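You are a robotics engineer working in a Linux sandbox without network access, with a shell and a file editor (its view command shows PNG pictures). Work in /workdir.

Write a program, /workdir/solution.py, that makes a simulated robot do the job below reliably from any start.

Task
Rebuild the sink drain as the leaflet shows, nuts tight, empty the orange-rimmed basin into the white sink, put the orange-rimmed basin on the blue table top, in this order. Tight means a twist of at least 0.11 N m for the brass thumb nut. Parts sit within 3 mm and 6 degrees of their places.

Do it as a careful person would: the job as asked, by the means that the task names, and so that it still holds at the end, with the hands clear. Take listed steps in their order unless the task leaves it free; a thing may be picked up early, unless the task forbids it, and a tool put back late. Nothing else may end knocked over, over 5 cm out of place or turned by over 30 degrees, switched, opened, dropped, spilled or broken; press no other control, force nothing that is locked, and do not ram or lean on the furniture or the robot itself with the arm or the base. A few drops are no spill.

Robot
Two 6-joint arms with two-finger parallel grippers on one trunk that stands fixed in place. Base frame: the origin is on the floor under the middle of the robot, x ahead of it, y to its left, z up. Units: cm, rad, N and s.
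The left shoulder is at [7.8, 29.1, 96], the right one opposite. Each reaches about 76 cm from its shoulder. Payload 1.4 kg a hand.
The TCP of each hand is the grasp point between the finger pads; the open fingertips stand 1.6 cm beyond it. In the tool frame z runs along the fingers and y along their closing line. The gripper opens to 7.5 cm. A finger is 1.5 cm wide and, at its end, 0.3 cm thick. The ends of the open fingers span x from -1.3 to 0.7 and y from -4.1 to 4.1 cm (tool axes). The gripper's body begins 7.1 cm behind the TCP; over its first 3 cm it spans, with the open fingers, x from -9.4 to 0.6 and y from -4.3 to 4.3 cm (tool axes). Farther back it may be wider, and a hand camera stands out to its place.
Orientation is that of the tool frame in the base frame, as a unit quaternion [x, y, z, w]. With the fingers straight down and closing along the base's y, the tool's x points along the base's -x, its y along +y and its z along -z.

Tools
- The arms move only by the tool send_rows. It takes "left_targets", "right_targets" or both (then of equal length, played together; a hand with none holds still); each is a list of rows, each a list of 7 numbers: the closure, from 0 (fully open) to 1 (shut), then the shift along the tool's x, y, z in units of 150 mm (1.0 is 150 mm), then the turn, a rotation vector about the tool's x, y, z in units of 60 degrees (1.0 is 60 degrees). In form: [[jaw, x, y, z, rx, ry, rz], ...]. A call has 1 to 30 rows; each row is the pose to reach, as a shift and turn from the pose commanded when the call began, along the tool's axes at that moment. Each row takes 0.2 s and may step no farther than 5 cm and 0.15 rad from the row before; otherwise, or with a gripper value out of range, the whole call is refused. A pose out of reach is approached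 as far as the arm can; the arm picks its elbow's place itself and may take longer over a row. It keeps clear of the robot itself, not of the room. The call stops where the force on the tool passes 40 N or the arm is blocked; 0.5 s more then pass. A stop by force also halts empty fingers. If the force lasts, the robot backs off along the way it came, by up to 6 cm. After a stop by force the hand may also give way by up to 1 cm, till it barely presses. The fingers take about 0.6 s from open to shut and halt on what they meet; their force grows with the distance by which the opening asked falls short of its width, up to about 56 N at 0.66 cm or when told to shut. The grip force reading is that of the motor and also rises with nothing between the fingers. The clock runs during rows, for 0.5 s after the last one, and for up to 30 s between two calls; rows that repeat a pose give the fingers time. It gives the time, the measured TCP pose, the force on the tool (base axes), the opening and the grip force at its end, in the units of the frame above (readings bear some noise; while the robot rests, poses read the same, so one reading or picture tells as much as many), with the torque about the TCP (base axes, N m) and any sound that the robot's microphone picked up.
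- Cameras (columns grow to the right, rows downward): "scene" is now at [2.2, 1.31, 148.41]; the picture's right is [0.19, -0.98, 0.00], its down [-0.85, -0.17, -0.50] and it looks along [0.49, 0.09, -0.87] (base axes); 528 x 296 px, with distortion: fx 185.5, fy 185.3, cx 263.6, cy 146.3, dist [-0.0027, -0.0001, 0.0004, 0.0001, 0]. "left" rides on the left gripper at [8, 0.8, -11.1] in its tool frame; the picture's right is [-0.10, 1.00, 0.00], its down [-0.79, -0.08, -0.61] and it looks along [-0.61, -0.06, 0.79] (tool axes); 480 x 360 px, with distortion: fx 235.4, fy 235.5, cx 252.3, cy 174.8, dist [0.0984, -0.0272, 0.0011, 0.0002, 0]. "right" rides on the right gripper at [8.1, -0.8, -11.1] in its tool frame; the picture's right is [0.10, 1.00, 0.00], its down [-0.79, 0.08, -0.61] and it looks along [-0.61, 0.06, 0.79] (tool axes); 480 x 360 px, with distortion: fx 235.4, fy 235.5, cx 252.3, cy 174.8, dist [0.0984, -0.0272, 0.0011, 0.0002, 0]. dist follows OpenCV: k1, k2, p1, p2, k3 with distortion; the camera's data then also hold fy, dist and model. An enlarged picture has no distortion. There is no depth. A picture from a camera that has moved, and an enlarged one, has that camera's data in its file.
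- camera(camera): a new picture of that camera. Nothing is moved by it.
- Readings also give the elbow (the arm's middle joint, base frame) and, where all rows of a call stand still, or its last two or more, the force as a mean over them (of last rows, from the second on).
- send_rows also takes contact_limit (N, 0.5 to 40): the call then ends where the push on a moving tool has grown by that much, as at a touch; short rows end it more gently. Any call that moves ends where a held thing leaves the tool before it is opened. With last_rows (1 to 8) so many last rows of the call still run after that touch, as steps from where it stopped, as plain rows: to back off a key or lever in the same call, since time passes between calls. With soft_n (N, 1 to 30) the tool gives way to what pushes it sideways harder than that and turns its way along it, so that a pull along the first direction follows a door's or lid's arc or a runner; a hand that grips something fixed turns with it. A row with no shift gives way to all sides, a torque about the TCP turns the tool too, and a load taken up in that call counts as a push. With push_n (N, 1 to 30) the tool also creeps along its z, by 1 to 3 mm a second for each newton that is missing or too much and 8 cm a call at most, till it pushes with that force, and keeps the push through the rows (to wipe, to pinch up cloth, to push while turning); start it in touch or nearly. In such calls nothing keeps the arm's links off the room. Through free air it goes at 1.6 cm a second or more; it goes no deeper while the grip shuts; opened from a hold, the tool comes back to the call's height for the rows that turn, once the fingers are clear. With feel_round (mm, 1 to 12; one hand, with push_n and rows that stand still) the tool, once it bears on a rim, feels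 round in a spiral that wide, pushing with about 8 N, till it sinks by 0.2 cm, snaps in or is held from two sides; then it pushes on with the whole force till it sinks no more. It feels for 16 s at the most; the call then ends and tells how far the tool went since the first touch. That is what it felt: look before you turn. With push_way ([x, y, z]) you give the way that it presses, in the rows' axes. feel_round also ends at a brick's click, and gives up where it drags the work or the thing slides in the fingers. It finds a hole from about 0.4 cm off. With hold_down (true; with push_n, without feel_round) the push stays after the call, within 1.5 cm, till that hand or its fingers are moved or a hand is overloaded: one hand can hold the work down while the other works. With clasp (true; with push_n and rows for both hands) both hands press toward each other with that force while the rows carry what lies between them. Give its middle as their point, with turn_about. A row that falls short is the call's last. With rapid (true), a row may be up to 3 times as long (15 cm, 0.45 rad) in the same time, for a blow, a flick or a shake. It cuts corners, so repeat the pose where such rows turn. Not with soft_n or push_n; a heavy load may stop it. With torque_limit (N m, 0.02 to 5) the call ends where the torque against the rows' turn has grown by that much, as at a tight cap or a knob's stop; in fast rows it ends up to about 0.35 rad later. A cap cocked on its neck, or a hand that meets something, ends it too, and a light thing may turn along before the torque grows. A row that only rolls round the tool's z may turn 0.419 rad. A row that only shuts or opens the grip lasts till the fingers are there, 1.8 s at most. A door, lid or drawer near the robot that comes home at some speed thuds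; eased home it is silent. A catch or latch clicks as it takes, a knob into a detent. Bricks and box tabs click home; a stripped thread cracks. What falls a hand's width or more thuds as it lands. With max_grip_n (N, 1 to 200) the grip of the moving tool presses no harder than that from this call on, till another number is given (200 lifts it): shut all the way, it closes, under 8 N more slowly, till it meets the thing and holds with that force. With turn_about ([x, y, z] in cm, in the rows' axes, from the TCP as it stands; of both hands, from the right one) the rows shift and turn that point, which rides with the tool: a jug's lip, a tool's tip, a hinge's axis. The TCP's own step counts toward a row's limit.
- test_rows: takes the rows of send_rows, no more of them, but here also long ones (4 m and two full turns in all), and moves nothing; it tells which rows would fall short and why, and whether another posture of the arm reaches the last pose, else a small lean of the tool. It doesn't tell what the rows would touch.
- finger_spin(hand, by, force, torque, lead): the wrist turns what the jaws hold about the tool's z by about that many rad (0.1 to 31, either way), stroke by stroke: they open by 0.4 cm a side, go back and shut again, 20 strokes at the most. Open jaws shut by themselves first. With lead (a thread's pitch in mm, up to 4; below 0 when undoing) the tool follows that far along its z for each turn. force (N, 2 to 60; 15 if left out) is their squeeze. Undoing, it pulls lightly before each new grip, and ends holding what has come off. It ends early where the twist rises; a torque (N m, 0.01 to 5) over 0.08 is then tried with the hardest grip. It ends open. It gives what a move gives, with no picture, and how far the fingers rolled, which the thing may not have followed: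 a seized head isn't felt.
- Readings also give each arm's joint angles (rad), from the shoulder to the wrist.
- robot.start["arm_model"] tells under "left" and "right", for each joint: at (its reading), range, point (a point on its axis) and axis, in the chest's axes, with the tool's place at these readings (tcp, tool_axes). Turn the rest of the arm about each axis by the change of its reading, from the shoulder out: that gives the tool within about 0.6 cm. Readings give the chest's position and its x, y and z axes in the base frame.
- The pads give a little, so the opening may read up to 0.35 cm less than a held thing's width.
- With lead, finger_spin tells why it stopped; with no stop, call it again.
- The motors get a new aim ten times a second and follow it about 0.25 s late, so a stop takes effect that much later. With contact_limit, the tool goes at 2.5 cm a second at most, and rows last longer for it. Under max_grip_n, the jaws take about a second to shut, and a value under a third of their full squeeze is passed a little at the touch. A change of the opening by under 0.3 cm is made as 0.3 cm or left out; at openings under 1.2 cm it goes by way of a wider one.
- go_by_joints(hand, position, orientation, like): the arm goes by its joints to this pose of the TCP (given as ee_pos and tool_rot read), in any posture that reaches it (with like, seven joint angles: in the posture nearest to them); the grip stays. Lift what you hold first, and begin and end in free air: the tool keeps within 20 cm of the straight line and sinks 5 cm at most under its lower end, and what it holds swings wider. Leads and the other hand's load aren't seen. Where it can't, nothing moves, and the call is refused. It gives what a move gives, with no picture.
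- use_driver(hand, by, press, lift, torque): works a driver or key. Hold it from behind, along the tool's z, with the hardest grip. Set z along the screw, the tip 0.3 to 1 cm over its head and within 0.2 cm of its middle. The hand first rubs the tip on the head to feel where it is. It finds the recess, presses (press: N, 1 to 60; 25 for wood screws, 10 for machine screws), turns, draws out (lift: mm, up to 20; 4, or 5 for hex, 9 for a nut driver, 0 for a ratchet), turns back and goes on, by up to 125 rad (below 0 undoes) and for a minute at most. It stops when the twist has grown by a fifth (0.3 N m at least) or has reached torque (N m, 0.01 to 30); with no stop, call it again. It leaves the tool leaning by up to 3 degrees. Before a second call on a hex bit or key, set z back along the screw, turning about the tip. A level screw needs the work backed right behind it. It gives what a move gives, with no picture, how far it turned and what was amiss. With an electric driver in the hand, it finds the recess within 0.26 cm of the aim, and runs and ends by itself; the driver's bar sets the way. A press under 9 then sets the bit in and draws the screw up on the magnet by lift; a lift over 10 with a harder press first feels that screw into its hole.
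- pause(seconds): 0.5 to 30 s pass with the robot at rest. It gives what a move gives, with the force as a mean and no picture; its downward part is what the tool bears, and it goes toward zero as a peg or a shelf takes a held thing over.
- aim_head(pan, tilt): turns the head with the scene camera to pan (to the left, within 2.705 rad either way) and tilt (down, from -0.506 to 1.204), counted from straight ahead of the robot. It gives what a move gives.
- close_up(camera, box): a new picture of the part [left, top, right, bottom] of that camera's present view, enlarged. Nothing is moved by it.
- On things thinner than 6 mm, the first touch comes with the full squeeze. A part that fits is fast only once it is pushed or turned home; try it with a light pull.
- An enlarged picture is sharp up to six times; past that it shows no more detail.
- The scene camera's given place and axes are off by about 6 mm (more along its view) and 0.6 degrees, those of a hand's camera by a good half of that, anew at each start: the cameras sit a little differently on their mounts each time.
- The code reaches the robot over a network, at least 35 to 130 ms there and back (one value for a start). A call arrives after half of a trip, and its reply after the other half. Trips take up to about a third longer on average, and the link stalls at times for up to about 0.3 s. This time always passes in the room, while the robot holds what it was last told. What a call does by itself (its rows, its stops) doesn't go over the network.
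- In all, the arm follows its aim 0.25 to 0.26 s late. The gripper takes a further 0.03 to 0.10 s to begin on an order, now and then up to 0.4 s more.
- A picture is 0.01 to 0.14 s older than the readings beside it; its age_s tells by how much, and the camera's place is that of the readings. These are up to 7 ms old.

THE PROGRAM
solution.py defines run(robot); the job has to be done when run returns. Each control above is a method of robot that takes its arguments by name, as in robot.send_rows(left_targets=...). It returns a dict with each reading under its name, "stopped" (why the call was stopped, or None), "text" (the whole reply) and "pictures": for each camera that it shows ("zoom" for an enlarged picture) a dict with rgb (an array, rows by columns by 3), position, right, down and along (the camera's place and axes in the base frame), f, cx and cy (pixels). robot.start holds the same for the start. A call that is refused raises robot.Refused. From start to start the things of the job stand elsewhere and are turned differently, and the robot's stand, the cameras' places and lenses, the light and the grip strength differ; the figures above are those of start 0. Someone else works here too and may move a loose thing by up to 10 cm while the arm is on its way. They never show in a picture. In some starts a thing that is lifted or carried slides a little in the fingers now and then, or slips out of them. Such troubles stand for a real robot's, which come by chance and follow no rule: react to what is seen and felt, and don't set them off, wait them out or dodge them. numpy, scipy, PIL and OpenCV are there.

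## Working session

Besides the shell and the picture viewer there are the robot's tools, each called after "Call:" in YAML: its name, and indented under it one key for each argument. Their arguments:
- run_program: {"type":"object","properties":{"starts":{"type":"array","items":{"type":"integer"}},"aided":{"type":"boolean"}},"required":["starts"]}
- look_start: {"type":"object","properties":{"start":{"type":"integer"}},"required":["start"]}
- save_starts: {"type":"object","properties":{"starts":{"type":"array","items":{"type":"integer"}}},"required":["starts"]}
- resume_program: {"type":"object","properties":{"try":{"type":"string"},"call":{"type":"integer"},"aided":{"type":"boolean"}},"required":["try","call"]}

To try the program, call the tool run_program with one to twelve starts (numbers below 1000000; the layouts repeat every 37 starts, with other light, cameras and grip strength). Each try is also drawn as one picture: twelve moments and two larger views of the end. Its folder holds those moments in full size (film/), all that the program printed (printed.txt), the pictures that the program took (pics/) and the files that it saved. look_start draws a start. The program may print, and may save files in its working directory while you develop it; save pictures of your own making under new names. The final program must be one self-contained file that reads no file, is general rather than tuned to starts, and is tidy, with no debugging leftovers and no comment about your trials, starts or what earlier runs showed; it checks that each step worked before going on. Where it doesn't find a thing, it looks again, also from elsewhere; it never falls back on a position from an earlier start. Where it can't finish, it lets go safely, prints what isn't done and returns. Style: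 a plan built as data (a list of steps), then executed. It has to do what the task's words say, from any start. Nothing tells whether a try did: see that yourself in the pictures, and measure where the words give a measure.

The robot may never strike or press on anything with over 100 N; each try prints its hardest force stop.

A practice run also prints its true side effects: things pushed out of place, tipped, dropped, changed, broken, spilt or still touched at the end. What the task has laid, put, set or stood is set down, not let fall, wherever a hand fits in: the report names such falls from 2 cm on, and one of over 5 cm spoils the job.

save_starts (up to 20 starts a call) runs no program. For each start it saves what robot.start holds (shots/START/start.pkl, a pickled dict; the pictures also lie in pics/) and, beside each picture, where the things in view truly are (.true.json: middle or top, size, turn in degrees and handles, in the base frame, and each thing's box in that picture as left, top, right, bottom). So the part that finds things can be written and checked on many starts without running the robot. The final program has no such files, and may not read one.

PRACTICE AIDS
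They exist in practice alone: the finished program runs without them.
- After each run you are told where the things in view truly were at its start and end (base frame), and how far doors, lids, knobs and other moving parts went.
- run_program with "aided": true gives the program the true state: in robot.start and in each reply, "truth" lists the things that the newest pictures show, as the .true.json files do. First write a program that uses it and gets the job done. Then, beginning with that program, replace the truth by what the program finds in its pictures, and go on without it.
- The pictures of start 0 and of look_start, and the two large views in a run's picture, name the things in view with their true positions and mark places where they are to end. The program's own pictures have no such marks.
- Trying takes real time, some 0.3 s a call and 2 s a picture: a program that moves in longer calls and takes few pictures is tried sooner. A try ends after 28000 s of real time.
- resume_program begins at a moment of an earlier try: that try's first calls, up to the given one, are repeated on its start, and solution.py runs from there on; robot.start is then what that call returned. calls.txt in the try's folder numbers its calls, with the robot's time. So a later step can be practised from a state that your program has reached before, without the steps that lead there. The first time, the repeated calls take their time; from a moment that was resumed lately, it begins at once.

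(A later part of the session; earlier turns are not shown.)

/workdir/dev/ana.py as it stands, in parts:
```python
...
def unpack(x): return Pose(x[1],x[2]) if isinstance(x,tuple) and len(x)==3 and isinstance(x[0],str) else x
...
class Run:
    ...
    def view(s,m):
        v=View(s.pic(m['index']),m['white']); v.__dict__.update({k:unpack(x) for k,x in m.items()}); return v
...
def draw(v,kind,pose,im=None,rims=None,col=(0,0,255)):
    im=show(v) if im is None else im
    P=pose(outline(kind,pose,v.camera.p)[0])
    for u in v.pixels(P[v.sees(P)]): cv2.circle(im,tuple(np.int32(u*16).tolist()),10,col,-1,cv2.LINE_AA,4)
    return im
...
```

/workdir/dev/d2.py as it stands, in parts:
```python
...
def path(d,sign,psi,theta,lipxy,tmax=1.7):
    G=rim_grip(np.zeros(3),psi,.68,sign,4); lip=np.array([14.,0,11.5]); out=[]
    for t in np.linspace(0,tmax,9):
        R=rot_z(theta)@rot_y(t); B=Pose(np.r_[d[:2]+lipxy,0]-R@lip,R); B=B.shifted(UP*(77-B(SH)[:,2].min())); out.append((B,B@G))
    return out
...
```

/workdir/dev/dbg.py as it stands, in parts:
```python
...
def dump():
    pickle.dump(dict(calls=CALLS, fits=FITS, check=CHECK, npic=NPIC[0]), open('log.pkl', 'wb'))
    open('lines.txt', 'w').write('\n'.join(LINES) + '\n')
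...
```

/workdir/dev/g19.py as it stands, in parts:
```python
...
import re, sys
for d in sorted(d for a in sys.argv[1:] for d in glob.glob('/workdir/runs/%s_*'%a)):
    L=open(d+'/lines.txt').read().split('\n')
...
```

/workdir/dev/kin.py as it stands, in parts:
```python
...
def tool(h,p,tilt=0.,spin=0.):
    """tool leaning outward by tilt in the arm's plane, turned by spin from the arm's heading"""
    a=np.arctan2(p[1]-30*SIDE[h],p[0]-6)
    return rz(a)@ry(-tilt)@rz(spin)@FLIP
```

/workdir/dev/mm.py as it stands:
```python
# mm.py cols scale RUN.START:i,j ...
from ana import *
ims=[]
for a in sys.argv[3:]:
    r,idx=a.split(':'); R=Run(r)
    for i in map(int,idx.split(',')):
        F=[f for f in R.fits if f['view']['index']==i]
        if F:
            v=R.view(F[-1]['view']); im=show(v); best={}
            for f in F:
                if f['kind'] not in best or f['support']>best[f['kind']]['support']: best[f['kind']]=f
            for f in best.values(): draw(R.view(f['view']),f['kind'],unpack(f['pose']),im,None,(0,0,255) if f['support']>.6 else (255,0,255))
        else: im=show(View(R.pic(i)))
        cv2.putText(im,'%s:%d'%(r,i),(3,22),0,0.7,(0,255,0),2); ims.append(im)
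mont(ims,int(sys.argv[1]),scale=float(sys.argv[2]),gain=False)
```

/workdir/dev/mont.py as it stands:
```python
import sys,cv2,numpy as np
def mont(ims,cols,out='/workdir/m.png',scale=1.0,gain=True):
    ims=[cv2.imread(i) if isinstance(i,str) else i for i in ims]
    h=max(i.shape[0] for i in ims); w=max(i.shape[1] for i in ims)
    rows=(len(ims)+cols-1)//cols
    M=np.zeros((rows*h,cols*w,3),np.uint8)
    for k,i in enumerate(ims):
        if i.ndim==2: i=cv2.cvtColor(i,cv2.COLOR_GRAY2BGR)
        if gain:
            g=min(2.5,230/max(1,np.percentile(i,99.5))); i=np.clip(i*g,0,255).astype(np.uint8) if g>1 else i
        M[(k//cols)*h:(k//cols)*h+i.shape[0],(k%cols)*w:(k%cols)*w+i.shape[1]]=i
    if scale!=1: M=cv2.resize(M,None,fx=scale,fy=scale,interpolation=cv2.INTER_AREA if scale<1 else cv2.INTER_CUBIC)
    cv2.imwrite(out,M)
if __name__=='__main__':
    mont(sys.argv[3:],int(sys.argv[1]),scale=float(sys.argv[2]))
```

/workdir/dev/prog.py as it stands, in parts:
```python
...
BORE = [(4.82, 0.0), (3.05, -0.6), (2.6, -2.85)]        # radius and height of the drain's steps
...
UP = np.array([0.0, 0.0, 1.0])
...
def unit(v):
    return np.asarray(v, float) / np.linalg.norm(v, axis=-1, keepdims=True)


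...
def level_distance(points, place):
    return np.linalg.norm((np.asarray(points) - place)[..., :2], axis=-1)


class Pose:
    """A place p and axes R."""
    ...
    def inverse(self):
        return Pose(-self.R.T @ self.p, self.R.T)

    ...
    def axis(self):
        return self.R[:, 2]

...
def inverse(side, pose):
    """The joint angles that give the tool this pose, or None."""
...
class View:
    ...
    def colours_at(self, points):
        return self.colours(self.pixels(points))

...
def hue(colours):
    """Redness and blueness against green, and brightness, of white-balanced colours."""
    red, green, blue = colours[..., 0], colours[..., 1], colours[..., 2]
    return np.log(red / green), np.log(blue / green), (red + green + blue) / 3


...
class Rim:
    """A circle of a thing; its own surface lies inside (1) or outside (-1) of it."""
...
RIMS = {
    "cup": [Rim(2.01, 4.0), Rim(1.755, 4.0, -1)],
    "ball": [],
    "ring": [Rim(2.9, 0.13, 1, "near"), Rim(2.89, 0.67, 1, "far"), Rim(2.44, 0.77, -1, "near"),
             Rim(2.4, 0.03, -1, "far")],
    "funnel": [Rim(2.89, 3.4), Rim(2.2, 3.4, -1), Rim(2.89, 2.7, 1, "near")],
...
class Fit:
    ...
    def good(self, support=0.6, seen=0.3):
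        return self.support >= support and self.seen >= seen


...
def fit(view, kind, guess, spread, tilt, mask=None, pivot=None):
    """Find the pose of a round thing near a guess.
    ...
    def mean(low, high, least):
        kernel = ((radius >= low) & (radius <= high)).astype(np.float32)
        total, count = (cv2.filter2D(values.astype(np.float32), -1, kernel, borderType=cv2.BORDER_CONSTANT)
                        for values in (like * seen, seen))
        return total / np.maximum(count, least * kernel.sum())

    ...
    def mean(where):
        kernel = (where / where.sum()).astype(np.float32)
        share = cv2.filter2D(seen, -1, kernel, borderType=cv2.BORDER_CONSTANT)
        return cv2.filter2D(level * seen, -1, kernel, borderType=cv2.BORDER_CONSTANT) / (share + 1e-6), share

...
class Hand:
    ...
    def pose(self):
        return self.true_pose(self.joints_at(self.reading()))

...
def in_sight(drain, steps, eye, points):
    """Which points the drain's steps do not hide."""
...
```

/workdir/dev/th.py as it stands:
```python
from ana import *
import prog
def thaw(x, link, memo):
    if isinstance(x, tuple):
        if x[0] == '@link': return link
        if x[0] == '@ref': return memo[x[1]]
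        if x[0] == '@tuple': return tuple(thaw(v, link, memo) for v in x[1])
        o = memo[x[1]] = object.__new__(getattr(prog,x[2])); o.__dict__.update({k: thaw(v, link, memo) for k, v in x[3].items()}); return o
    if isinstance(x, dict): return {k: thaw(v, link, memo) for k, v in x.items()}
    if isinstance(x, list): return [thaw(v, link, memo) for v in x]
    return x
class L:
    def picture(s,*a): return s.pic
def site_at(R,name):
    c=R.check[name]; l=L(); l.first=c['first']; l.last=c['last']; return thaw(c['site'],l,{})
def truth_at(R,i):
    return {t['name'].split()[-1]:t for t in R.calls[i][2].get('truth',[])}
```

```bash
cd /workdir; awk '/===== put in the trap cup/,/TROUBLE/' runs/064_start124/lines.txt | cut -c1-200 | sed -n 4,75p
```

```text
[46 90s p20] survey grate[46.7 36.4] sieve[29.3 49.1] funnel[49.1 24.7] cup[52.5 46.9] ring[33.9 29.5] ball[37.1 46.6] nut[37.1 37.6] nut[43.9 54.4] basin [ 45.64 -32.54  74.  ] cup[52.  47.1 76. ] y-
[46 90s p20] > take  cup 3 [47.17  4.85 67.  ]
[46 90s p20] < best_hand  cup P[52.5 46.9 74. ] t0.00 [47.17  4.85 67.  ] = (L (0.04 0.35 0.35))  cup[52.  47.1 76. ] y-30.0 t0
      fit#21 p21 cup at [51.91 47.67 74.1 ] d [-0.29 -0.02  0.1 ] tilt [ 1.1 -1. ] sup 1.00 seen 1.00 err 0.00
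[48 97s p21] < sight_part  L cup P[52.5 46.9 74. ] t0.00 1.00 = P[51.91 47.67 74.1 ] t0.03  cup[52.  47.1 76. ] y-30.0 t0
[49 98s p21] creep l tip [51.94 48.23 80.71] miss [-0.16  0.03 -0.41] F [-0. -1.  1.] gap 0.66  cup[52.  47.1 76. ] y-30.0 t0
[50 99s p21] creep l tip [51.94 48.2  79.67] miss [-0.07 -0.18 -0.17] F [2. 0. 0.] gap 0.66  cup[52.  47.1 76. ] y-30.0 t0
[51 100s p21] creep l tip [51.89 47.9  78.95] miss [ 0.05 -0.06 -0.05] F [0. 0. 1.] gap 0.66  cup[52.  47.1 76. ] y-30.0 t0
      fit#22 p22 cup at [51.91 47.58 74.09] d [-0.01 -0.09 -0.01] tilt [ 0.8 -1. ] sup 0.91 seen 0.84 err 0.00
[52 100s p22] < sight_part  L cup P[51.91 47.67 74.1 ] t0.03 0.30 = P[51.91 47.58 74.09] t0.02  cup[52.  47.1 76. ] y-30.0 t0
[53 101s p22] creep l tip [52.09 47.65 78.42] miss [-0.1  -0.04 -0.03] F [-2. -0.  1.] gap 0.66  cup[52.  47.1 76. ] y-30.0 t0
[54 102s p22] creep l tip [52.05 47.6  77.67] miss [-0.06  0.01  0.08] F [0. 0. 1.] gap 0.66  cup[52.  47.1 76. ] y-30.0 t0
[55 103s p22] creep l tip [52.   47.65 77.24] miss [-0.01 -0.05 -0.14] F [ 4.  0. -0.] gap 0.66  cup[52.  47.1 76. ] y-30.0 t0
[56 109s p22] set_gap l 2.45 -> 1.83 0N cup[51.8 47.  76.1] y-32.0 t4
      fit#23 p23 cup at [51.33 47.42 75.18] d [0.08 0.02 0.07] tilt [2.  0.1] sup 0.77 seen 0.60 err 0.00
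      fit#24 p23 cup at [51.44 47.45 75.34] d [0.19 0.05 0.22] tilt [-0.8 -0.7] sup 0.85 seen 0.60 err 0.00
[58 110s p23] sight_held True p23 moved [-0.1  -0.01 -0.04] held [51.31 47.46 75.11] ax[2.  0.1] yaw -0.0 cup[51.4 46.8 77.4] y-32.0 t3
[58 110s p23] < take = L  cup[51.4 46.8 77.4] y-32.0 t3
[58 110s p23] > lower_in  L [0. 0. 0.] -0.35 -7.10
[60 117s p23] creep l tip [47.67  5.4  73.12] miss [-0.11  0.1  -0.3 ] F [ 0. -0. -0.] gap 1.86 held [47.67  5.39 70.05] ax[-0.   0.2] cup[47.3  5.5 72.2] y-72.0 t5
[61 118s p23] creep l tip [47.51  5.36 72.33] miss [-0.06 -0.03 -0.11] F [0. 1. 1.] gap 1.86 held [47.52  5.34 69.26] ax[-0.   0.2] cup[47.2  5.5 71.4] y-72.0 t5
      fit#25 p24 cup at [47.5   5.29 69.22] d [ 0.02 -0.04 -0.06] tilt [0.  0.5] sup 0.82 seen 0.53 err 0.00
      fit#26 p24 cup at [47.49  5.26 69.06] d [ 0.01 -0.07 -0.21] tilt [1.9 0.1] sup 0.89 seen 0.56 err 0.00
[62 118s p24] sight_held True p24 moved [-0.01 -0.03  0.06] held [47.54  5.3  69.21] ax[0.  0.5] yaw -40.2 cup[47.2  5.5 71.4] y-72.0 t5
      fit#27 p24 flange at [47.15  4.81 66.99] d [-0.02 -0.04 -0.01] tilt [-0.1  0. ] sup 0.93 seen 0.75 err 0.00
[62 118s p24] < sight_drain  L p24 [47.17  4.85 67.  ] = [47.15  4.81 66.99]  cup[47.2  5.5 71.4] y-72.0 t5
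[63 119s p24] creep l tip [47.28  5.26 71.7 ] miss [ 0.04 -0.11  0.07] F [0. 2. 0.] gap 1.86 held [47.29  5.22 68.57] ax[0.4 0.2] cup[46.9  5.4 70.7] y-72.0 t4
[64 120s p24] creep l tip [47.24  5.07 71.28] miss [-0.   -0.07  0.09] F [-0.  1. -0.] gap 1.86 held [47.24  5.03 68.15] ax[0.3 0.4] cup[46.8  5.2 70.3] y-72.0 t4
      fit#28 p25 cup at [47.19  4.96 68.1 ] d [ 0.02 -0.03 -0.06] tilt [0.8 0.4] sup 0.89 seen 0.56 err 0.00
      fit#29 p25 cup at [47.21  4.9  68.06] d [ 0.04 -0.09 -0.1 ] tilt [1.1 0.8] sup 0.89 seen 0.56 err 0.00
[65 120s p25] sight_held True p25 moved [-0.   -0.02  0.07] held [47.26  5.   68.09] ax[0.8 0.4] yaw -40.3 cup[46.8  5.2 70.3] y-72.0 t4
      fit#30 p25 flange at [47.12  4.79 67.  ] d [-0.02 -0.02  0.01] tilt [-0.  0.] sup 0.92 seen 0.74 err 0.00
[65 120s p25] < sight_drain  L p25 [47.15  4.81 66.99] = [47.12  4.79 67.  ]  cup[46.8  5.2 70.3] y-72.0 t4
[66 121s p25] creep l tip [47.12  4.86 71.06] miss [-0.05 -0.03  0.03] F [-1.  1. -0.] gap 1.86 held [47.17  4.82 67.87] ax[ 0.3 -0. ] cup[46.7  5.  70.1] y-72.0 t5
[66 121s p25] > lower_to L f 0.90 -7.10
[67 122s p25] creep l tip [47.11  4.83 70.79] miss [-0.05  0.01 -0.2 ] F [-0. -0. -0.] gap 1.86 held [47.18  4.78 67.61] ax[0.1 0.1] cup[46.7  5.  69.8] y-71.0 t5
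[68 123s p25] creep l tip [47.08  4.76 70.27] miss [-0.02  0.08 -0.18] F [ 0. -0.  1.] gap 1.86 held [47.15  4.71 67.09] ax[0.1 0.1] cup[46.7  5.  69.3] y-71.0 t5
[69 124s p25] creep l tip [47.03  4.92 69.59] miss [ 0.04 -0.09 -0.  ] F [-0.  0.  1.] gap 1.86 held [47.08  4.88 66.4 ] ax[ 0.3 -0. ] cup[46.6  5.  68.6] y-71.0 t4
[70 125s p25] creep l tip [47.    4.92 69.07] miss [ 0.07 -0.09  0.02] F [-0.  1.  0.] gap 1.86 held [47.06  4.88 65.88] ax[ 0.3 -0. ] cup[46.6  5.  68.1] y-71.0 t4
[71 126s p25] creep l tip [46.92  4.82 68.04] miss [0.16 0.01 0.05] F [-2.  1.  1.] gap 1.86 held [46.97  4.78 64.85] ax[ 0.4 -0.1] cup[46.6  5.  67.1] y-71.0 t4
[72 127s p25] creep l tip [47.    4.88 67.11] miss [ 0.07 -0.05 -0.02] F [-0. -1. -0.] gap 1.86 held [47.06  4.84 63.93] ax[ 0.3 -0. ] cup[46.6  5.  66.1] y-71.0 t4
[73 128s p25] creep l tip [47.19  4.76 66.07] miss [-0.13  0.08  0.02] F [-0.  1.  0.] gap 1.89 held [47.26  4.71 62.88] ax[0.1 0.1] cup[46.8  4.9 65.1] y-71.0 t5
[74 130s p25] creep l tip [47.24  4.88 65.08] miss [-0.19 -0.05  0.01] F [ 2. -2. -1.] gap 1.89 held [47.32  4.85 61.89] ax[-0.1 -0.2] cup[46.8  5.  64. ] y-71.0 t4
[75 131s p25] creep l tip [47.18  4.71 64.31] miss [-0.14  0.13 -0.22] F [0. 0. 1.] gap 1.89 held [47.27  4.66 61.12] ax[-0.3  0.1] cup[46.9  5.  63.3] y-71.0 t5
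[76 132s p25] creep l tip [47.23  4.77 63.82] miss [-0.2   0.07 -0.73] F [-2.  2.  4.] gap 1.89 held [47.32  4.72 60.63] ax[-0.4 -0. ] cup[46.9  5.  62.8] y-71.0 t5
[76 132s p25] < lower_to = -6.37  cup[46.9  5.  62.8] y-71.0 t5
[78 134s p25] creep l tip [47.24  4.74 63.95] miss [-0.52  0.22  0.87] F [ 2. -1. -2.] gap 1.89 held [47.39  4.66 60.76] ax[-1.4  0.6] cup[46.9  5.  62.9] y-71.0 t5
[79 135s p25] creep l tip [47.23  4.7  64.  ] miss [-0.53  0.28  0.42] F [ 3. -2. -2.] gap 1.89 held [47.4   4.6  60.81] ax[-1.8  0.9] cup[46.9  5.  62.9] y-71.0 t5
[80 136s p25] creep l tip [47.25  4.7  64.02] miss [-0.58  0.3   0.04] F [ 5. -2. -2.] gap 1.92 held [47.45  4.59 60.84] ax[-2.5  1.2] cup[46.9  5.  62.9] y-71.0 t5
[80 136s p25] > lower_to L f -6.12 -7.10
[81 137s p25] creep l tip [47.21  4.72 63.97] miss [-0.54  0.28 -0.89] F [ 4. -1.  1.] gap 1.92 held [47.41  4.6  60.79] ax[-2.5  1.2] cup[46.9  5.  62.9] y-71.0 t5
[81 137s p25] < lower_to = -6.21  cup[46.9  5.  62.9] y-71.0 t5
[83 140s p25] creep l tip [47.15  4.82 65.65] miss [ 0.03 -0.02 -0.67] F [ 1.  0. -0.] gap 1.92 held [47.35  4.72 62.46] ax[-2.3  1.1] cup[46.8  5.  64.6] y-71.0 t4
[84 140s p25] creep l tip [47.2   4.84 65.03] miss [-0.02 -0.04 -0.45] F [ 1. -0.  0.] gap 1.92 held [47.4   4.74 61.85] ax[-2.3  1.1] cup[46.8  5.  64. ] y-71.0 t4
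[85 141s p25] creep l tip [47.17  4.69 64.47] miss [ 0.    0.12 -0.24] F [-1.  1.  2.] gap 1.92 held [47.37  4.58 61.29] ax[-2.4  1.1] cup[46.8  5.  63.4] y-71.0 t4
[85 141s p25] > lower_to L f -5.96 -7.10
[86 142s p25] creep l tip [47.27  4.77 63.79] miss [-0.09  0.03 -0.56] F [-1.  2.  5.] gap 1.92 held [47.47  4.67 60.61] ax[-2.3  1.1] cup[46.9  5.  62.8] y-71.0 t4
[86 142s p25] < lower_to = -6.40  cup[46.9  5.  62.8] y-71.0 t4
[88 144s p25] creep l tip [47.25  4.67 63.98] miss [-0.59  0.09  0.81] F [ 4. -2. -3.] gap 1.95 held [47.51  4.53 60.8 ] ax[-3.3  1.8] cup[46.9  5.  62.8] y-71.0 t5
[89 145s p25] creep l tip [47.25  4.65 64.02] miss [-0.62  0.12  0.36] F [ 8. -4. -6.] gap 1.95 held [47.53  4.5  60.85] ax[-3.8  1.8] cup[46.9  5.  62.8] y-71.0 t5
[90 146s p25] creep l tip [47.21  4.63 64.  ] miss [-0.6   0.14  0.02] F [ 4. -2. -2.] gap 1.95 held [47.52  4.48 60.83] ax[-4.2  1.9] cup[46.9  5.  62.8] y-70.0 t5
[90 146s p25] > lower_to L f -6.15 -7.10
[91 147s p25] creep l tip [47.17  4.62 63.94] miss [-0.57  0.13 -0.87] F [ 4. -1.  1.] gap 1.95 held [47.49  4.49 60.77] ax[-4.5  1.6] cup[46.9  5.  62.8] y-70.0 t5
[91 147s p25] < lower_to = -6.23  cup[46.9  5.  62.8] y-70.0 t5
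[93 150s p25] creep l tip [47.13  4.77 65.84] miss [-0.11  0.34 -0.89] F [ 1. -0.  0.] gap 1.98 held [47.45  4.62 62.67] ax[-4.5  1.9] cup[46.8  5.  64.7] y-70.0 t4
[94 150s p25] creep l tip [47.21  4.82 65.21] miss [-0.22  0.3  -0.67] F [ 1. -0.  1.] gap 1.98 held [47.55  4.66 62.04] ax[-4.8  2.1] cup[46.8  5.  64.1] y-70.0 t5
[95 151s p25] creep l tip [47.2   4.73 64.62] miss [-0.21  0.42 -0.44] F [2. 0. 0.] gap 1.98 held [47.55  4.55 61.46] ax[-5.   2.4] cup[46.8  5.  63.5] y-70.0 t5
[95 151s p25] > lower_to L f -5.98 -7.10
[96 152s p25] creep l tip [47.23  4.78 64.2 ] miss [-0.26  0.38 -1.02] F [0. 0. 5.] gap 1.98 held [47.59  4.59 61.04] ax[-5.2  2.5] cup[46.9  5.  63.1] y-70.0 t5
[96 152s p25] < lower_to = -5.96  cup[46.9  5.  63.1] y-70.0 t5
[98 155s p25] creep l tip [47.2   4.91 64.46] miss [-0.55  0.39  0.73] F [ 5. -2. -3.] gap 2.01 held [47.63  4.67 61.31] ax[-6.5  3.4] cup[46.9  5.  63.3] y-70.0 t6
[99 156s p25] creep l tip [47.21  4.94 64.54] miss [-0.58  0.37  0.24] F [ 8. -4. -5.] gap 2.01 held [47.66  4.69 61.4 ] ax[-6.8  3.7] cup[46.9  5.  63.3] y-70.0 t7
```

```bash
cd /workdir/dev; python3 mm.py 3 0.9 064.124:21,22,23,24,25,26
```

```text
(no output)
```

View /workdir/m.png

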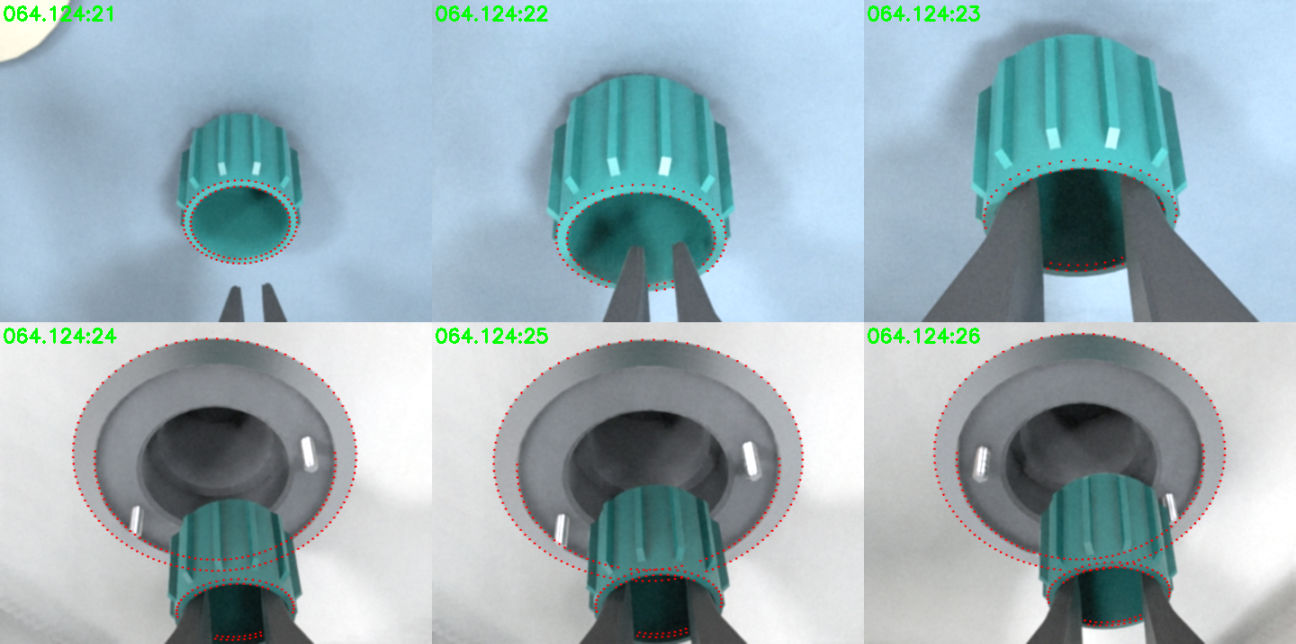

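```bash
cd /workdir/dev; cat ana.py mm.py; sed -n 1,90p dbg.py
```

```text
from prog import *
import pickle,glob,json,sys,os
from mont import mont
np.set_printoptions(precision=2,suppress=True,linewidth=200)
def unpack(x): return Pose(x[1],x[2]) if isinstance(x,tuple) and len(x)==3 and isinstance(x[0],str) else x
def rundir(d):
    a=str(d).split('.'); return glob.glob('/workdir/runs/%03d_start%s'%(int(a[0]),a[1] if len(a)>1 else '*'))[0]
class Run:
    def __init__(s,d=-1):
        s.dir=rundir(d)
        s.__dict__.update(pickle.load(open(s.dir+'/log.pkl','rb'))); s.pics=sorted(glob.glob(s.dir+'/pics/*.png'),key=lambda f:int(os.path.basename(f).split('_')[0]))
        s.off=len(s.pics)-getattr(s,'npic',len(s.pics))
    def bgr(s,i): return cv2.imread(s.pics[i+s.off])
    def pic(s,i):
        p=json.load(open(s.pics[i+s.off][:-4]+'.json')); p['rgb']=s.bgr(i)[:,:,::-1]; return p
    def view(s,m):
        v=View(s.pic(m['index']),m['white']); v.__dict__.update({k:unpack(x) for k,x in m.items()}); return v
def show(v): return (255*(v.image[:,:,::-1]/max(.6,np.percentile(v.image,99))).clip(0,1)**.8).astype(np.uint8)
def draw(v,kind,pose,im=None,rims=None,col=(0,0,255)):
    im=show(v) if im is None else im
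    P=pose(outline(kind,pose,v.camera.p)[0])
    for u in v.pixels(P[v.sees(P)]): cv2.circle(im,tuple(np.int32(u*16).tolist()),10,col,-1,cv2.LINE_AA,4)
    return im
def pics(R,idx,cols=4,scale=0.7):
    ims=[]
    for i in idx:
        F=[f for f in R.fits if f['view']['index']==i]
        if F:
            v=R.view(F[-1]['view']); im=show(v); last={f['kind']:f for f in F}
            for f in last.values(): draw(R.view(f['view']),f['kind'],unpack(f['pose']),im,f['rims'] and [Rim(*r) for r in f['rims']],(0,0,255) if f['support']>.6 else (255,0,255))
        else: im=show(View(R.pic(i)))
        cv2.putText(im,str(i),(3,22),0,0.8,(0,255,0),2); ims.append(im)
    mont(ims,cols,scale=scale,gain=False)
if __name__=='__main__':
    pics(Run(sys.argv[1]),eval('np.r_[%s]'%sys.argv[2]),int(sys.argv[3]) if len(sys.argv)>3 else 4,float(sys.argv[4]) if len(sys.argv)>4 else 0.7)
# mm.py cols scale RUN.START:i,j ...
from ana import *
ims=[]
for a in sys.argv[3:]:
    r,idx=a.split(':'); R=Run(r)
    for i in map(int,idx.split(',')):
        F=[f for f in R.fits if f['view']['index']==i]
        if F:
            v=R.view(F[-1]['view']); im=show(v); best={}
            for f in F:
                if f['kind'] not in best or f['support']>best[f['kind']]['support']: best[f['kind']]=f
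            for f in best.values(): draw(R.view(f['view']),f['kind'],unpack(f['pose']),im,None,(0,0,255) if f['support']>.6 else (255,0,255))
        else: im=show(View(R.pic(i)))
        cv2.putText(im,'%s:%d'%(r,i),(3,22),0,0.7,(0,255,0),2); ims.append(im)
mont(ims,int(sys.argv[1]),scale=float(sys.argv[2]),gain=False)

# ================= development wrapper (not part of the final program)
import pickle, time, traceback, copy
np.set_printoptions(precision=2, suppress=True, linewidth=220)
CALLS, FITS, NPIC, CHECK = [], [], [3], {}
Hand.force = property(lambda h: np.array(h.link.last[h.name + '_force'], float))
Hand.grip_force = property(lambda h: float(h.link.last[h.name + '_grasp_force']))
_call = Link.call
def call(self, control, **a):
    r = _call(self, control, **a)
    for p in r.get('pictures', {}).values():
        p['index'] = NPIC[0]; NPIC[0] += 1
    extra = [l for l in r['text'].split('\n') if not l.startswith(('left_', 'right_', 'chest', 'head', 'clock')) and 'joints allow' not in l and not (l.startswith('stops so far') and ';' not in l)] if 'left_ee_pos' in r else []
    CALLS.append((control, a, {k: v for k, v in r.items() if k not in ('pictures',)}))
    if extra: say('  >>', control, '; '.join(extra)[:260])
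    return r
Link.call = call
def clock(): return next((c[2]['clock'] for c in CALLS[::-1] if 'clock' in c[2]), 0)
LINES = []
def say(*a, loud=False):
    line = '[%d %.0fs p%d] ' % (len(CALLS), clock(), NPIC[0] - 1) + ' '.join(str(x) if not isinstance(x, float) else '%.2f' % x for x in a)
    LINES.append(line)
    if loud or LOUD: print(line)
LOUD = False
_vinit = View.__init__
def vinit(self, picture, white=None):
    _vinit(self, picture, white); self.index = picture.get('index')
View.__init__ = vinit
_bal = View.balance
def bal(self, white): _bal(self, white); self.white = white
View.balance = bal
def pack(x):
    if isinstance(x, Pose): return ('Pose', x.p, x.R)
    return x
def meta(view): return {k: pack(v) for k, v in view.__dict__.items() if k not in ('raw', 'image')}
_fit = fit
def fit(view, kind, guess, spread, tilt=0.02, mask=None, pivot=None, rims=None):
    f = _fit(view, kind, guess, spread, tilt, mask, pivot); f.error = 0
    FITS.append(dict(view=meta(view), kind=kind, guess=pack(guess), spread=spread, tilt=tilt, rims=rims and [tuple(r.__dict__.values()) for r in rims], pose=pack(f.pose), support=f.support, seen=f.seen, error=f.error, call=len(CALLS)))
    LINES.append('      fit#%d p%s %s at %s d %s tilt %s sup %.2f seen %.2f err %.2f' % (len(FITS) - 1, view.index, kind, f.pose.p, f.pose.p - guess.p, np.degrees(f.pose.axis[:2]).round(1), f.support, f.seen, f.error))
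    return f
def truth(link):
    T = {}
    for t in CALLS[-1][2].get('truth', []) if CALLS else link.first.get('truth', []):
        n = t['name'].split()[-1]
        T[n + '2' if n in T else n] = t
    return T
def tr(link, n):
    t = truth(link).get(n)
    return None if t is None else (t['centre'], t['yaw'], t['tilt'])
def dump():
    pickle.dump(dict(calls=CALLS, fits=FITS, check=CHECK, npic=NPIC[0]), open('log.pkl', 'wb'))
    open('lines.txt', 'w').write('\n'.join(LINES) + '\n')
import base64, zlib
def freeze(x, memo):
    if isinstance(x, Link): return ('@link',)
    if type(x).__module__ == Pose.__module__ and not isinstance(x, type):
        if id(x) in memo: return ('@ref', id(x))
        memo[id(x)] = x
        return ('@obj', id(x), type(x).__name__, {k: freeze(v, memo) for k, v in x.__dict__.items()})
    if isinstance(x, dict): return {k: freeze(v, memo) for k, v in x.items()}
    if isinstance(x, list): return [freeze(v, memo) for v in x]
    if isinstance(x, tuple): return ('@tuple', [freeze(v, memo) for v in x])
    return x
def thaw(x, link, memo):
    if isinstance(x, tuple):
        if x[0] == '@link': return link
        if x[0] == '@ref': return memo[x[1]]
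        if x[0] == '@tuple': return tuple(thaw(v, link, memo) for v in x[1])
        o = memo[x[1]] = object.__new__(globals()[x[2]]); o.__dict__.update({k: thaw(v, link, memo) for k, v in x[3].items()}); return o
    if isinstance(x, dict): return {k: thaw(v, link, memo) for k, v in x.items()}
    if isinstance(x, list): return [thaw(v, link, memo) for v in x]
    return x
BASE = [0]
def checkpoint(name, site):
    CHECK[name] = dict(call=BASE[0] + len(CALLS), site=freeze(site, {}), last={k: v for k, v in site.link.last.items() if k not in ('pictures', 'text')},
                       first={'pictures': {c: dict(p, rgb=np.zeros(p['rgb'].shape, np.uint8)) for c, p in site.link.first['pictures'].items()}})
    say('CHECK', name, 'call', BASE[0] + len(CALLS))
STATE = None
def resumed(robot):
    c = pickle.loads(zlib.decompress(base64.b64decode(STATE))); link = Link(robot); link.first = dict(c['first'], truth=robot.start.get('truth', []))
    link.last = robot.start if 'left_ee_pos' in robot.start else c['last']; BASE[0] = c['call']
    return thaw(c['site'], link, {})
```

```bash
cd /workdir/dev; cat > k1.py <<'EOF'
# cup: effect of the foot rim on held fits
from th import *
import prog
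runs=[os.path.basename(d).replace('_start','.') for n in ('059','060','063','064') for d in sorted(glob.glob('/workdir/runs/%s_*'%n))]
cases=[]
for r in runs:
    try: R=Run(r)
    except Exception as e: print(r,e); continue
    seen=set()
    for f in R.fits:
        if f['kind']!='cup': continue
        i=f['view']['index']
        if i in seen: continue
        seen.add(i)
        T=None
        for c in R.calls[f['call']-1::-1]:
            T={t['name'].split()[-1]:t for t in c[2].get('truth',[])}.get('cup')
            if T: break
        v=R.view(f['view']); v.raw=None; v.image=v.image.astype(np.float16)
        cases.append((r,i,v,unpack(f['guess']),f['spread'],f['tilt'],unpack(f['pose']),f['support'],T))
print(len(cases),cases[0][-1])
pickle.dump(cases,open('/tmp/cups.pkl','wb'))
EOF
python3 k1.py; ls -la /tmp/cups.pkl
```

```text
203 {'name': 'teal trap cup', 'centre': [58.2, 27.4, 76.0], 'size': [4.4, 4.4, 4.0], 'yaw': 48.0, 'tilt': 0, 'foot_top_z': [74.0, 78.0]}
-rw-r--r-- 1 agent agent 209889846 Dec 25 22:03 /tmp/cups.pkl
```

```bash
cd /workdir/dev; cat > k2.py <<'EOF'
from th import *
import prog
cases=pickle.load(open('/tmp/cups.pkl','rb'))
for c in cases: c[2].image=c[2].image.astype(np.float32)
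stand=[c for c in cases if c[4]==0.3 and c[7]>.8]
held=[c for c in cases if c[4]==0.08]
print(len(stand),len(held))
# edge offsets of a candidate foot circle, standing cups
base=list(prog.RIMS['cup'])
for r,z in ((2.0,0),(1.95,0),(2.0,.1),(2.05,0),(2.25,0.3),(2.25,0.5)):
    prog.RIMS['cup']=base+[Rim(r,z,1,'near')]
    out=[]
    for run,i,v,g,sp,tl,p,sup,T in stand:
        f=fit(v,'cup',p,0.3,0.1); sight=unit((v.camera.p-p.p)*[1,1,0])
        out.append((f.support,np.degrees(f.pose.axis@sight),np.degrees(f.pose.axis@np.cross(UP,sight)),(f.pose.p-p.p)@sight,(f.pose.p-p.p)[2]))
    out=np.array(out); print(r,z,np.median(out,0),out.std(0))
prog.RIMS['cup']=base
out=[]
for run,i,v,g,sp,tl,p,sup,T in stand:
    f=fit(v,'cup',p,0.3,0.1); sight=unit((v.camera.p-p.p)*[1,1,0])
    out.append((f.support,np.degrees(f.pose.axis@sight),np.degrees(f.pose.axis@np.cross(UP,sight)),(f.pose.p-p.p)@sight,(f.pose.p-p.p)[2]))
out=np.array(out); print('base',np.median(out,0),out.std(0))
prog.RIMS['cup']=base+[Rim(2.0,0,1,'near')]
ims=[]
for run,i,v,g,sp,tl,p,sup,T in stand[:3]+held[:9:3]:
    ims.append(draw(v,'cup',fit(v,'cup',p,0.3,0.1).pose))
mont(ims,3,scale=1.0,gain=False)
EOF
python3 k2.py
```

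```text
30 104
2.0 0 [ 0.78 -0.31  0.7   0.    0.  ] [0.02 0.28 0.37 0.03 0.01]
1.95 0 [ 0.78 -0.26  0.72 -0.01 -0.01] [0.03 0.33 0.37 0.04 0.02]
2.0 0.1 [ 0.78 -0.28  0.8  -0.01 -0.  ] [0.02 0.38 0.36 0.04 0.02]
2.05 0 [ 0.77 -0.26  0.76 -0.01 -0.  ] [0.02 0.25 0.36 0.02 0.01]
2.25 0.3 [ 0.75 -0.31  0.75 -0.   -0.  ] [0.02 0.26 0.35 0.01 0.01]
2.25 0.5 [ 0.75 -0.18  0.69 -0.02 -0.01] [0.02 0.33 0.37 0.05 0.02]
base [ 0.96 -0.32  0.74 -0.   -0.  ] [0.03 0.26 0.34 0.01 0.  ]
```

View /workdir/m.png

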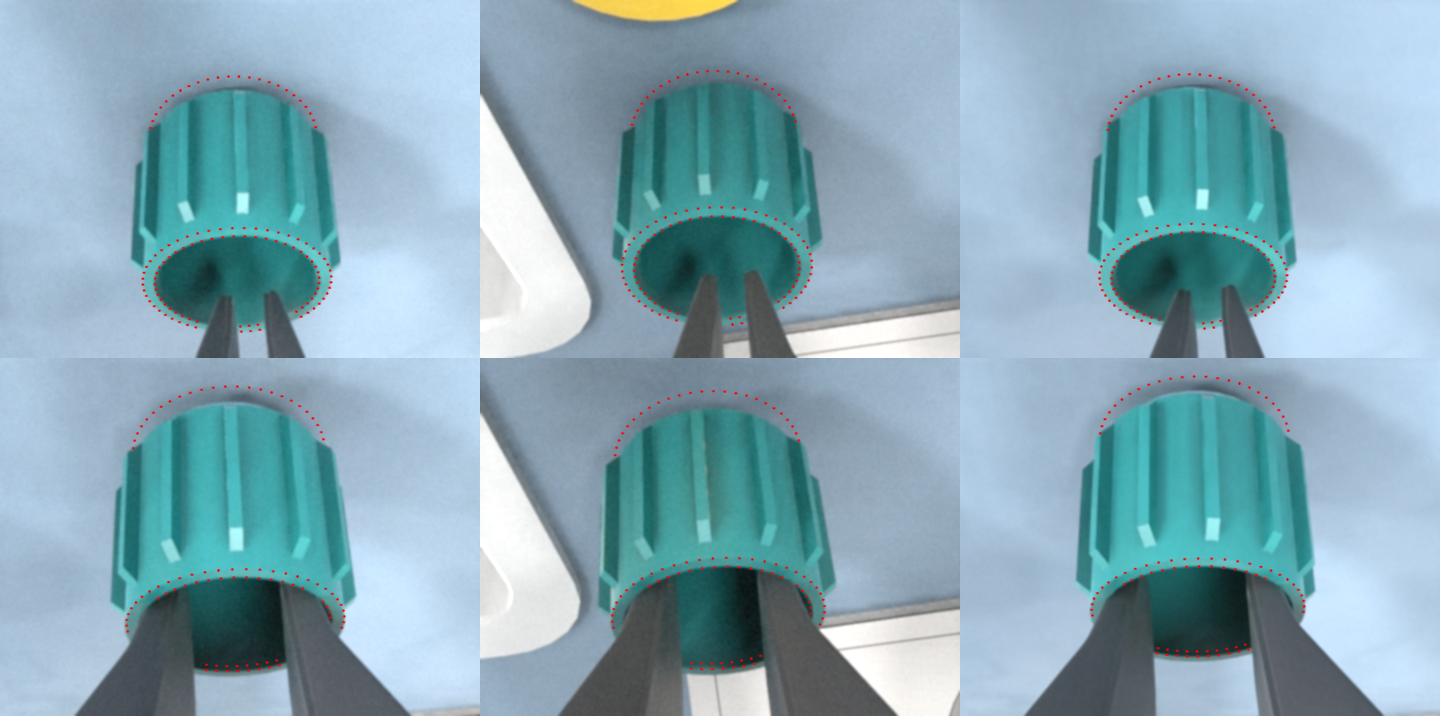

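```bash
cd /workdir/dev; cat > k3.py <<'EOF'
from th import *
import prog
cases=pickle.load(open('/tmp/cups.pkl','rb'))
for c in cases: c[2].image=c[2].image.astype(np.float32)
stand=[c for c in cases if c[4] in(0.3,0.5) and c[7]>.85 and c[8] and c[8]['tilt']==0]
print(len(stand))
# measure silhouette height at r=2.0 along the near arc, per azimuth
rows=[]
for run,i,v,g,sp,tl,p,sup,T in stand:
    p=fit(v,'cup',Pose(p.p),0.3,0.003).pose
    sight=unit((v.camera.p-p.p)*[1,1,0]); a0=np.arctan2(sight[1],sight[0]); el=np.degrees(np.arctan2(v.camera.p[2]-p.p[2],level_distance(v.camera.p,p.p)))
    zs=np.arange(-0.5,1.6,0.01); row=[]
    for a in np.radians(np.arange(-50,51,2)):
        P=p(np.c_[np.full(len(zs),2*np.cos(a0+a)),np.full(len(zs),2*np.sin(a0+a)),zs])
        red=hue(v.colours_at(P))[0]; mid=(red[:10].mean()+red[-20:].mean())/2
        row.append(zs[np.argmax(red<mid)])
    rows.append((el,np.median(row),np.percentile(row,20),np.percentile(row,80),np.median(row[20:31]),np.median(row[:6]+row[-6:])))
rows=np.array(sorted(rows)); print(rows[::3])
EOF
python3 k3.py
```

```text
64
[[36.95  0.33  0.3   0.38  0.33  0.36]
 [42.69  0.41  0.39  0.43  0.41  0.4 ]
 [44.42  0.39  0.37  0.42  0.39  0.4 ]
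 [44.69  0.4   0.37  0.42  0.4   0.4 ]
 [45.76  0.39  0.36  0.43  0.39  0.39]
 [47.77  0.42  0.39  0.43  0.42  0.4 ]
 [48.31  0.39  0.38  0.42  0.39  0.39]
 [48.59  0.41  0.38  0.43  0.41  0.39]
 [48.89  0.43  0.39  0.48  0.42  0.46]
 [49.17  0.39  0.37  0.42  0.38  0.41]
 [49.68  0.43  0.4   0.46  0.43  0.39]
 [50.    0.43  0.4   0.46  0.43  0.42]
 [51.03  0.38  0.34  0.41  0.39  0.39]
 [53.33  0.41  0.36  0.43  0.43  0.39]
 [53.57  0.41  0.37  0.49  0.41  0.46]
 [53.82  0.42  0.36  0.44  0.42  0.39]
 [54.46  0.43  0.37  0.48  0.43  0.48]
 [54.78  0.41  0.37  0.47  0.42  0.39]
 [55.78  0.43  0.36  0.45  0.42  0.44]
 [57.62  0.41  0.35  0.44  0.41  0.41]
 [64.57  0.48  0.13  0.55  0.52  0.55]
 [81.94 -0.46 -0.5   0.65 -0.5   0.03]]
```

```bash
cd /workdir/dev; cat > k4.py <<'EOF'
from th import *
import prog
cases=pickle.load(open('/tmp/cups.pkl','rb'))
for c in cases: c[2].image=c[2].image.astype(np.float32)
held=[c for c in cases if c[4]==0.08]
base=list(prog.RIMS['cup'])
res={}
for name,rims in (('old',base),('new',base+[Rim(2.0,0.4,1,'near')])):
    prog.RIMS['cup']=rims; last=None; out=[]
    for run,i,v,g,sp,tl,p,sup,T in held:
        if last is not None and last[0]==run and i-last[1]<=1: g=v.tool@last[2]
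        still,slid=(fit(v,'cup',g,s,t) for s,t in ((0.08,0.012),(0.5,0.15)))
        f=slid if slid.support>still.support+.15 else still
        last=(run,i,v.tool.inverse()@(f.pose if f.good(.4) else g))
        out.append((np.degrees(f.pose.tilt),T['tilt'],still.support,slid.support,np.degrees(slid.pose.tilt),*np.degrees(f.pose.axis[:2]),*np.degrees(slid.pose.axis[:2])))
    res[name]=np.array(out); e=res[name][:,0]-res[name][:,1]; e2=res[name][:,4]-res[name][:,1]
    print(name,'err mean %.2f sd %.2f max %.1f | slid mean %.2f sd %.2f max %.1f'%(e.mean(),e.std(),abs(e).max(),e2.mean(),e2.std(),abs(e2).max()))
for c,a,b in zip(held,res['old'],res['new']):
    if a[1]>=3 or abs(b[0]-b[1])>1.5: print(c[0],c[1],'true',a[1],'old %.1f'%a[0],a[5:7],'new %.1f'%b[0],b[5:7],'sup',b[2:4],'slid %.1f'%b[4],b[7:])
EOF
python3 k4.py
```

```text
old err mean -0.81 sd 1.30 max 4.5 | slid mean 0.27 sd 2.04 max 11.7
new err mean -0.40 sd 1.02 max 3.9 | slid mean -0.17 sd 1.14 max 3.1
059.135 22 true 2.0 old 0.1 [-0.03  0.09] new 0.3 [-0.22  0.25] sup [0.72 0.75] slid 0.8 [-0.37  0.69]
059.24 23 true 5.0 old 3.7 [-3.57  0.8 ] new 3.8 [-3.73  0.75] sup [0.81 0.74] slid 2.9 [-2.81  0.61]
059.24 24 true 5.0 old 3.3 [-2.98 -1.47] new 3.7 [-3.45 -1.4 ] sup [0.64 0.68] slid 3.6 [-3.31 -1.3 ]
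059.24 25 true 5.0 old 2.7 [-2.39 -1.22] new 3.0 [-2.73 -1.19] sup [0.89 0.9 ] slid 3.0 [-2.71 -1.21]
059.33 20 true 1.0 old 3.4 [ 2.83 -1.83] new 3.4 [ 2.83 -1.83] sup [0. 0.] slid 3.4 [ 2.83 -1.83]
059.33 21 true 4.0 old 3.8 [-2.13  3.19] new 3.7 [-1.17  3.52] sup [0.64 0.93] slid 3.7 [-1.17  3.52]
059.35 22 true 0.0 old 1.7 [ 1.62 -0.57] new 1.5 [ 1.41 -0.54] sup [0.9 0.9] slid 1.5 [ 1.4  -0.63]
059.72 21 true 4.0 old 1.6 [-0.05 -1.65] new 4.9 [-1.68 -4.64] sup [0.65 0.89] slid 4.9 [-1.68 -4.64]
059.72 22 true 3.0 old 0.6 [-0.56  0.17] new 3.1 [-3.07 -0.12] sup [0.84 0.86] slid 1.8 [-1.82 -0.2 ]
059.72 23 true 3.0 old 0.6 [-0.55  0.05] new 2.7 [-2.68 -0.19] sup [0.84 0.82] slid 1.6 [-1.54 -0.31]
060.100 25 true 2.0 old 0.3 [0.14 0.21] new 0.4 [-0.22  0.34] sup [0.85 0.84] slid 0.3 [-0.17  0.3 ]
060.101 25 true 4.0 old 0.3 [0.22 0.25] new 0.1 [-0.1 -0. ] sup [0.79 0.89] slid 2.8 [-2.65  0.75]
060.101 26 true 4.0 old 0.5 [0.13 0.45] new 0.5 [0.15 0.53] sup [0.69 0.81] slid 2.8 [-1.06  2.63]
060.101 27 true 4.0 old 0.5 [0.34 0.35] new 1.9 [0.2  1.91] sup [0.64 0.81] slid 1.9 [0.2  1.91]
060.102 23 true 3.0 old 2.3 [ 0.5  -2.27] new 2.5 [ 0.48 -2.48] sup [0.81 0.87] slid 3.4 [ 0.03 -3.35]
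063.104 23 true 3.0 old 0.4 [ 0.27 -0.29] new 0.6 [-0.58  0.15] sup [0.79 0.78] slid 0.8 [-0.7   0.32]
063.96 23 true 3.0 old 0.4 [0.43 0.03] new 2.2 [-2.1   0.54] sup [0.64 0.86] slid 2.2 [-2.1   0.54]
063.96 24 true 3.0 old 0.6 [0.58 0.15] new 2.7 [-1.14  2.49] sup [0.91 0.86] slid 2.0 [0.17 2.02]
063.96 25 true 3.0 old 0.6 [0.02 0.61] new 3.2 [-1.69  2.66] sup [0.9  0.88] slid 3.2 [-1.73  2.69]
063.97 24 true 3.0 old 2.9 [-2.75  1.01] new 2.7 [-2.47  1.2 ] sup [0.87 0.88] slid 2.1 [-1.83  1.09]
063.97 25 true 3.0 old 1.1 [-0.94  0.54] new 2.4 [-2.17  1.12] sup [0.77 0.9 ] slid 1.2 [-1.12  0.53]
064.106 23 true 3.0 old 0.7 [ 0.28 -0.61] new 1.3 [-1.19 -0.62] sup [0.79 0.75] slid 1.4 [-1.27 -0.65]
064.106 24 true 3.0 old 0.3 [0.3  0.03] new 1.2 [-1.07  0.5 ] sup [0.66 0.75] slid 2.0 [ 1.89 -0.6 ]
064.106 25 true 3.0 old 0.7 [-0.4  0.6] new 2.0 [-1.64  1.2 ] sup [0.73 0.75] slid 0.7 [0.01 0.68]
064.124 23 true 3.0 old 2.0 [1.97 0.08] new 1.7 [-1.57 -0.53] sup [0.57 0.82] slid 1.7 [-1.57 -0.53]
064.124 24 true 5.0 old 0.5 [0.08 0.44] new 3.5 [-2.77  2.14] sup [0.86 0.93] slid 3.8 [-3.06  2.3 ]
064.124 25 true 4.0 old 1.0 [0.88 0.39] new 3.1 [-2.18  2.25] sup [0.81 0.8 ] slid 3.1 [-2.09  2.26]
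064.124 26 true 2.0 old 1.9 [ 1.88 -0.46] new 4.0 [3.92 0.89] sup [0.42 0.84] slid 4.0 [3.92 0.89]
064.124 27 true 3.0 old 3.4 [3.39 0.14] new 4.0 [4.   0.59] sup [0.78 0.8 ] slid 3.9 [3.9  0.57]
064.127 23 true 3.0 old 2.3 [-1.53 -1.66] new 2.2 [-1.33 -1.71] sup [0.53 0.76] slid 2.2 [-1.33 -1.71]
```

```bash
cd /workdir/dev; cat > k5.py <<'EOF'
from th import *
import prog
cases=pickle.load(open('/tmp/cups.pkl','rb'))
for c in cases: c[2].image=c[2].image.astype(np.float32)
base=list(prog.RIMS['cup'])
for sp0 in (0.5,0.3,0.2):
  for name,rims in (('old',base),('new',base+[Rim(2.0,0.4,1,'near')])):
    prog.RIMS['cup']=rims; out=[]
    for run,i,v,g,sp,tl,p,sup,T in cases:
        if sp!=sp0 or sup<.5: continue
        drain=g.p+7.7*UP
        f=fit(v,'cup',g,sp,tl,(lambda P: in_sight(drain,BORE,v.camera.p,P)) if sp==0.2 else None)
        out.append((f.support,f.seen,np.degrees(f.pose.tilt),*(f.pose.p-p.p)))
    out=np.array(out); print(sp0,name,len(out),'min',out.min(0),'med',np.median(out,0),'max',out.max(0))
EOF
python3 k5.py
```

```text
0.5 old 35 min [ 0.88  0.94  0.37 -0.18 -0.06 -0.08] med [ 0.97  1.    0.88  0.   -0.   -0.  ] max [1.   1.   3.68 0.1  0.1  0.11]
0.5 new 35 min [ 0.87  0.88  0.1  -0.02 -0.1  -0.07] med [ 0.94  1.    0.8   0.04  0.01 -0.03] max [0.97 1.   1.54 0.13 0.09 0.08]
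0.3 old 31 min [ 0.77  0.78  0.29 -0.01 -0.01 -0.01] med [ 0.96  0.84  0.82 -0.    0.    0.  ] max [0.99 0.9  1.44 0.01 0.01 0.01]
0.3 new 31 min [ 0.78  0.82  0.08 -0.01 -0.01 -0.05] med [ 0.92  0.87  0.84  0.03  0.01 -0.02] max [0.97 0.92 1.39 0.09 0.07 0.01]
0.2 old 32 min [ 0.84  0.44  0.08 -0.02 -0.01 -0.01] med [ 0.9   0.61  0.44 -0.   -0.   -0.  ] max [0.95 0.94 1.85 0.02 0.01 0.01]
0.2 new 32 min [ 0.84  0.36  0.08 -0.02 -0.01 -0.01] med [ 0.9   0.5   0.44 -0.   -0.   -0.  ] max [0.95 0.77 1.85 0.02 0.01 0.01]
```

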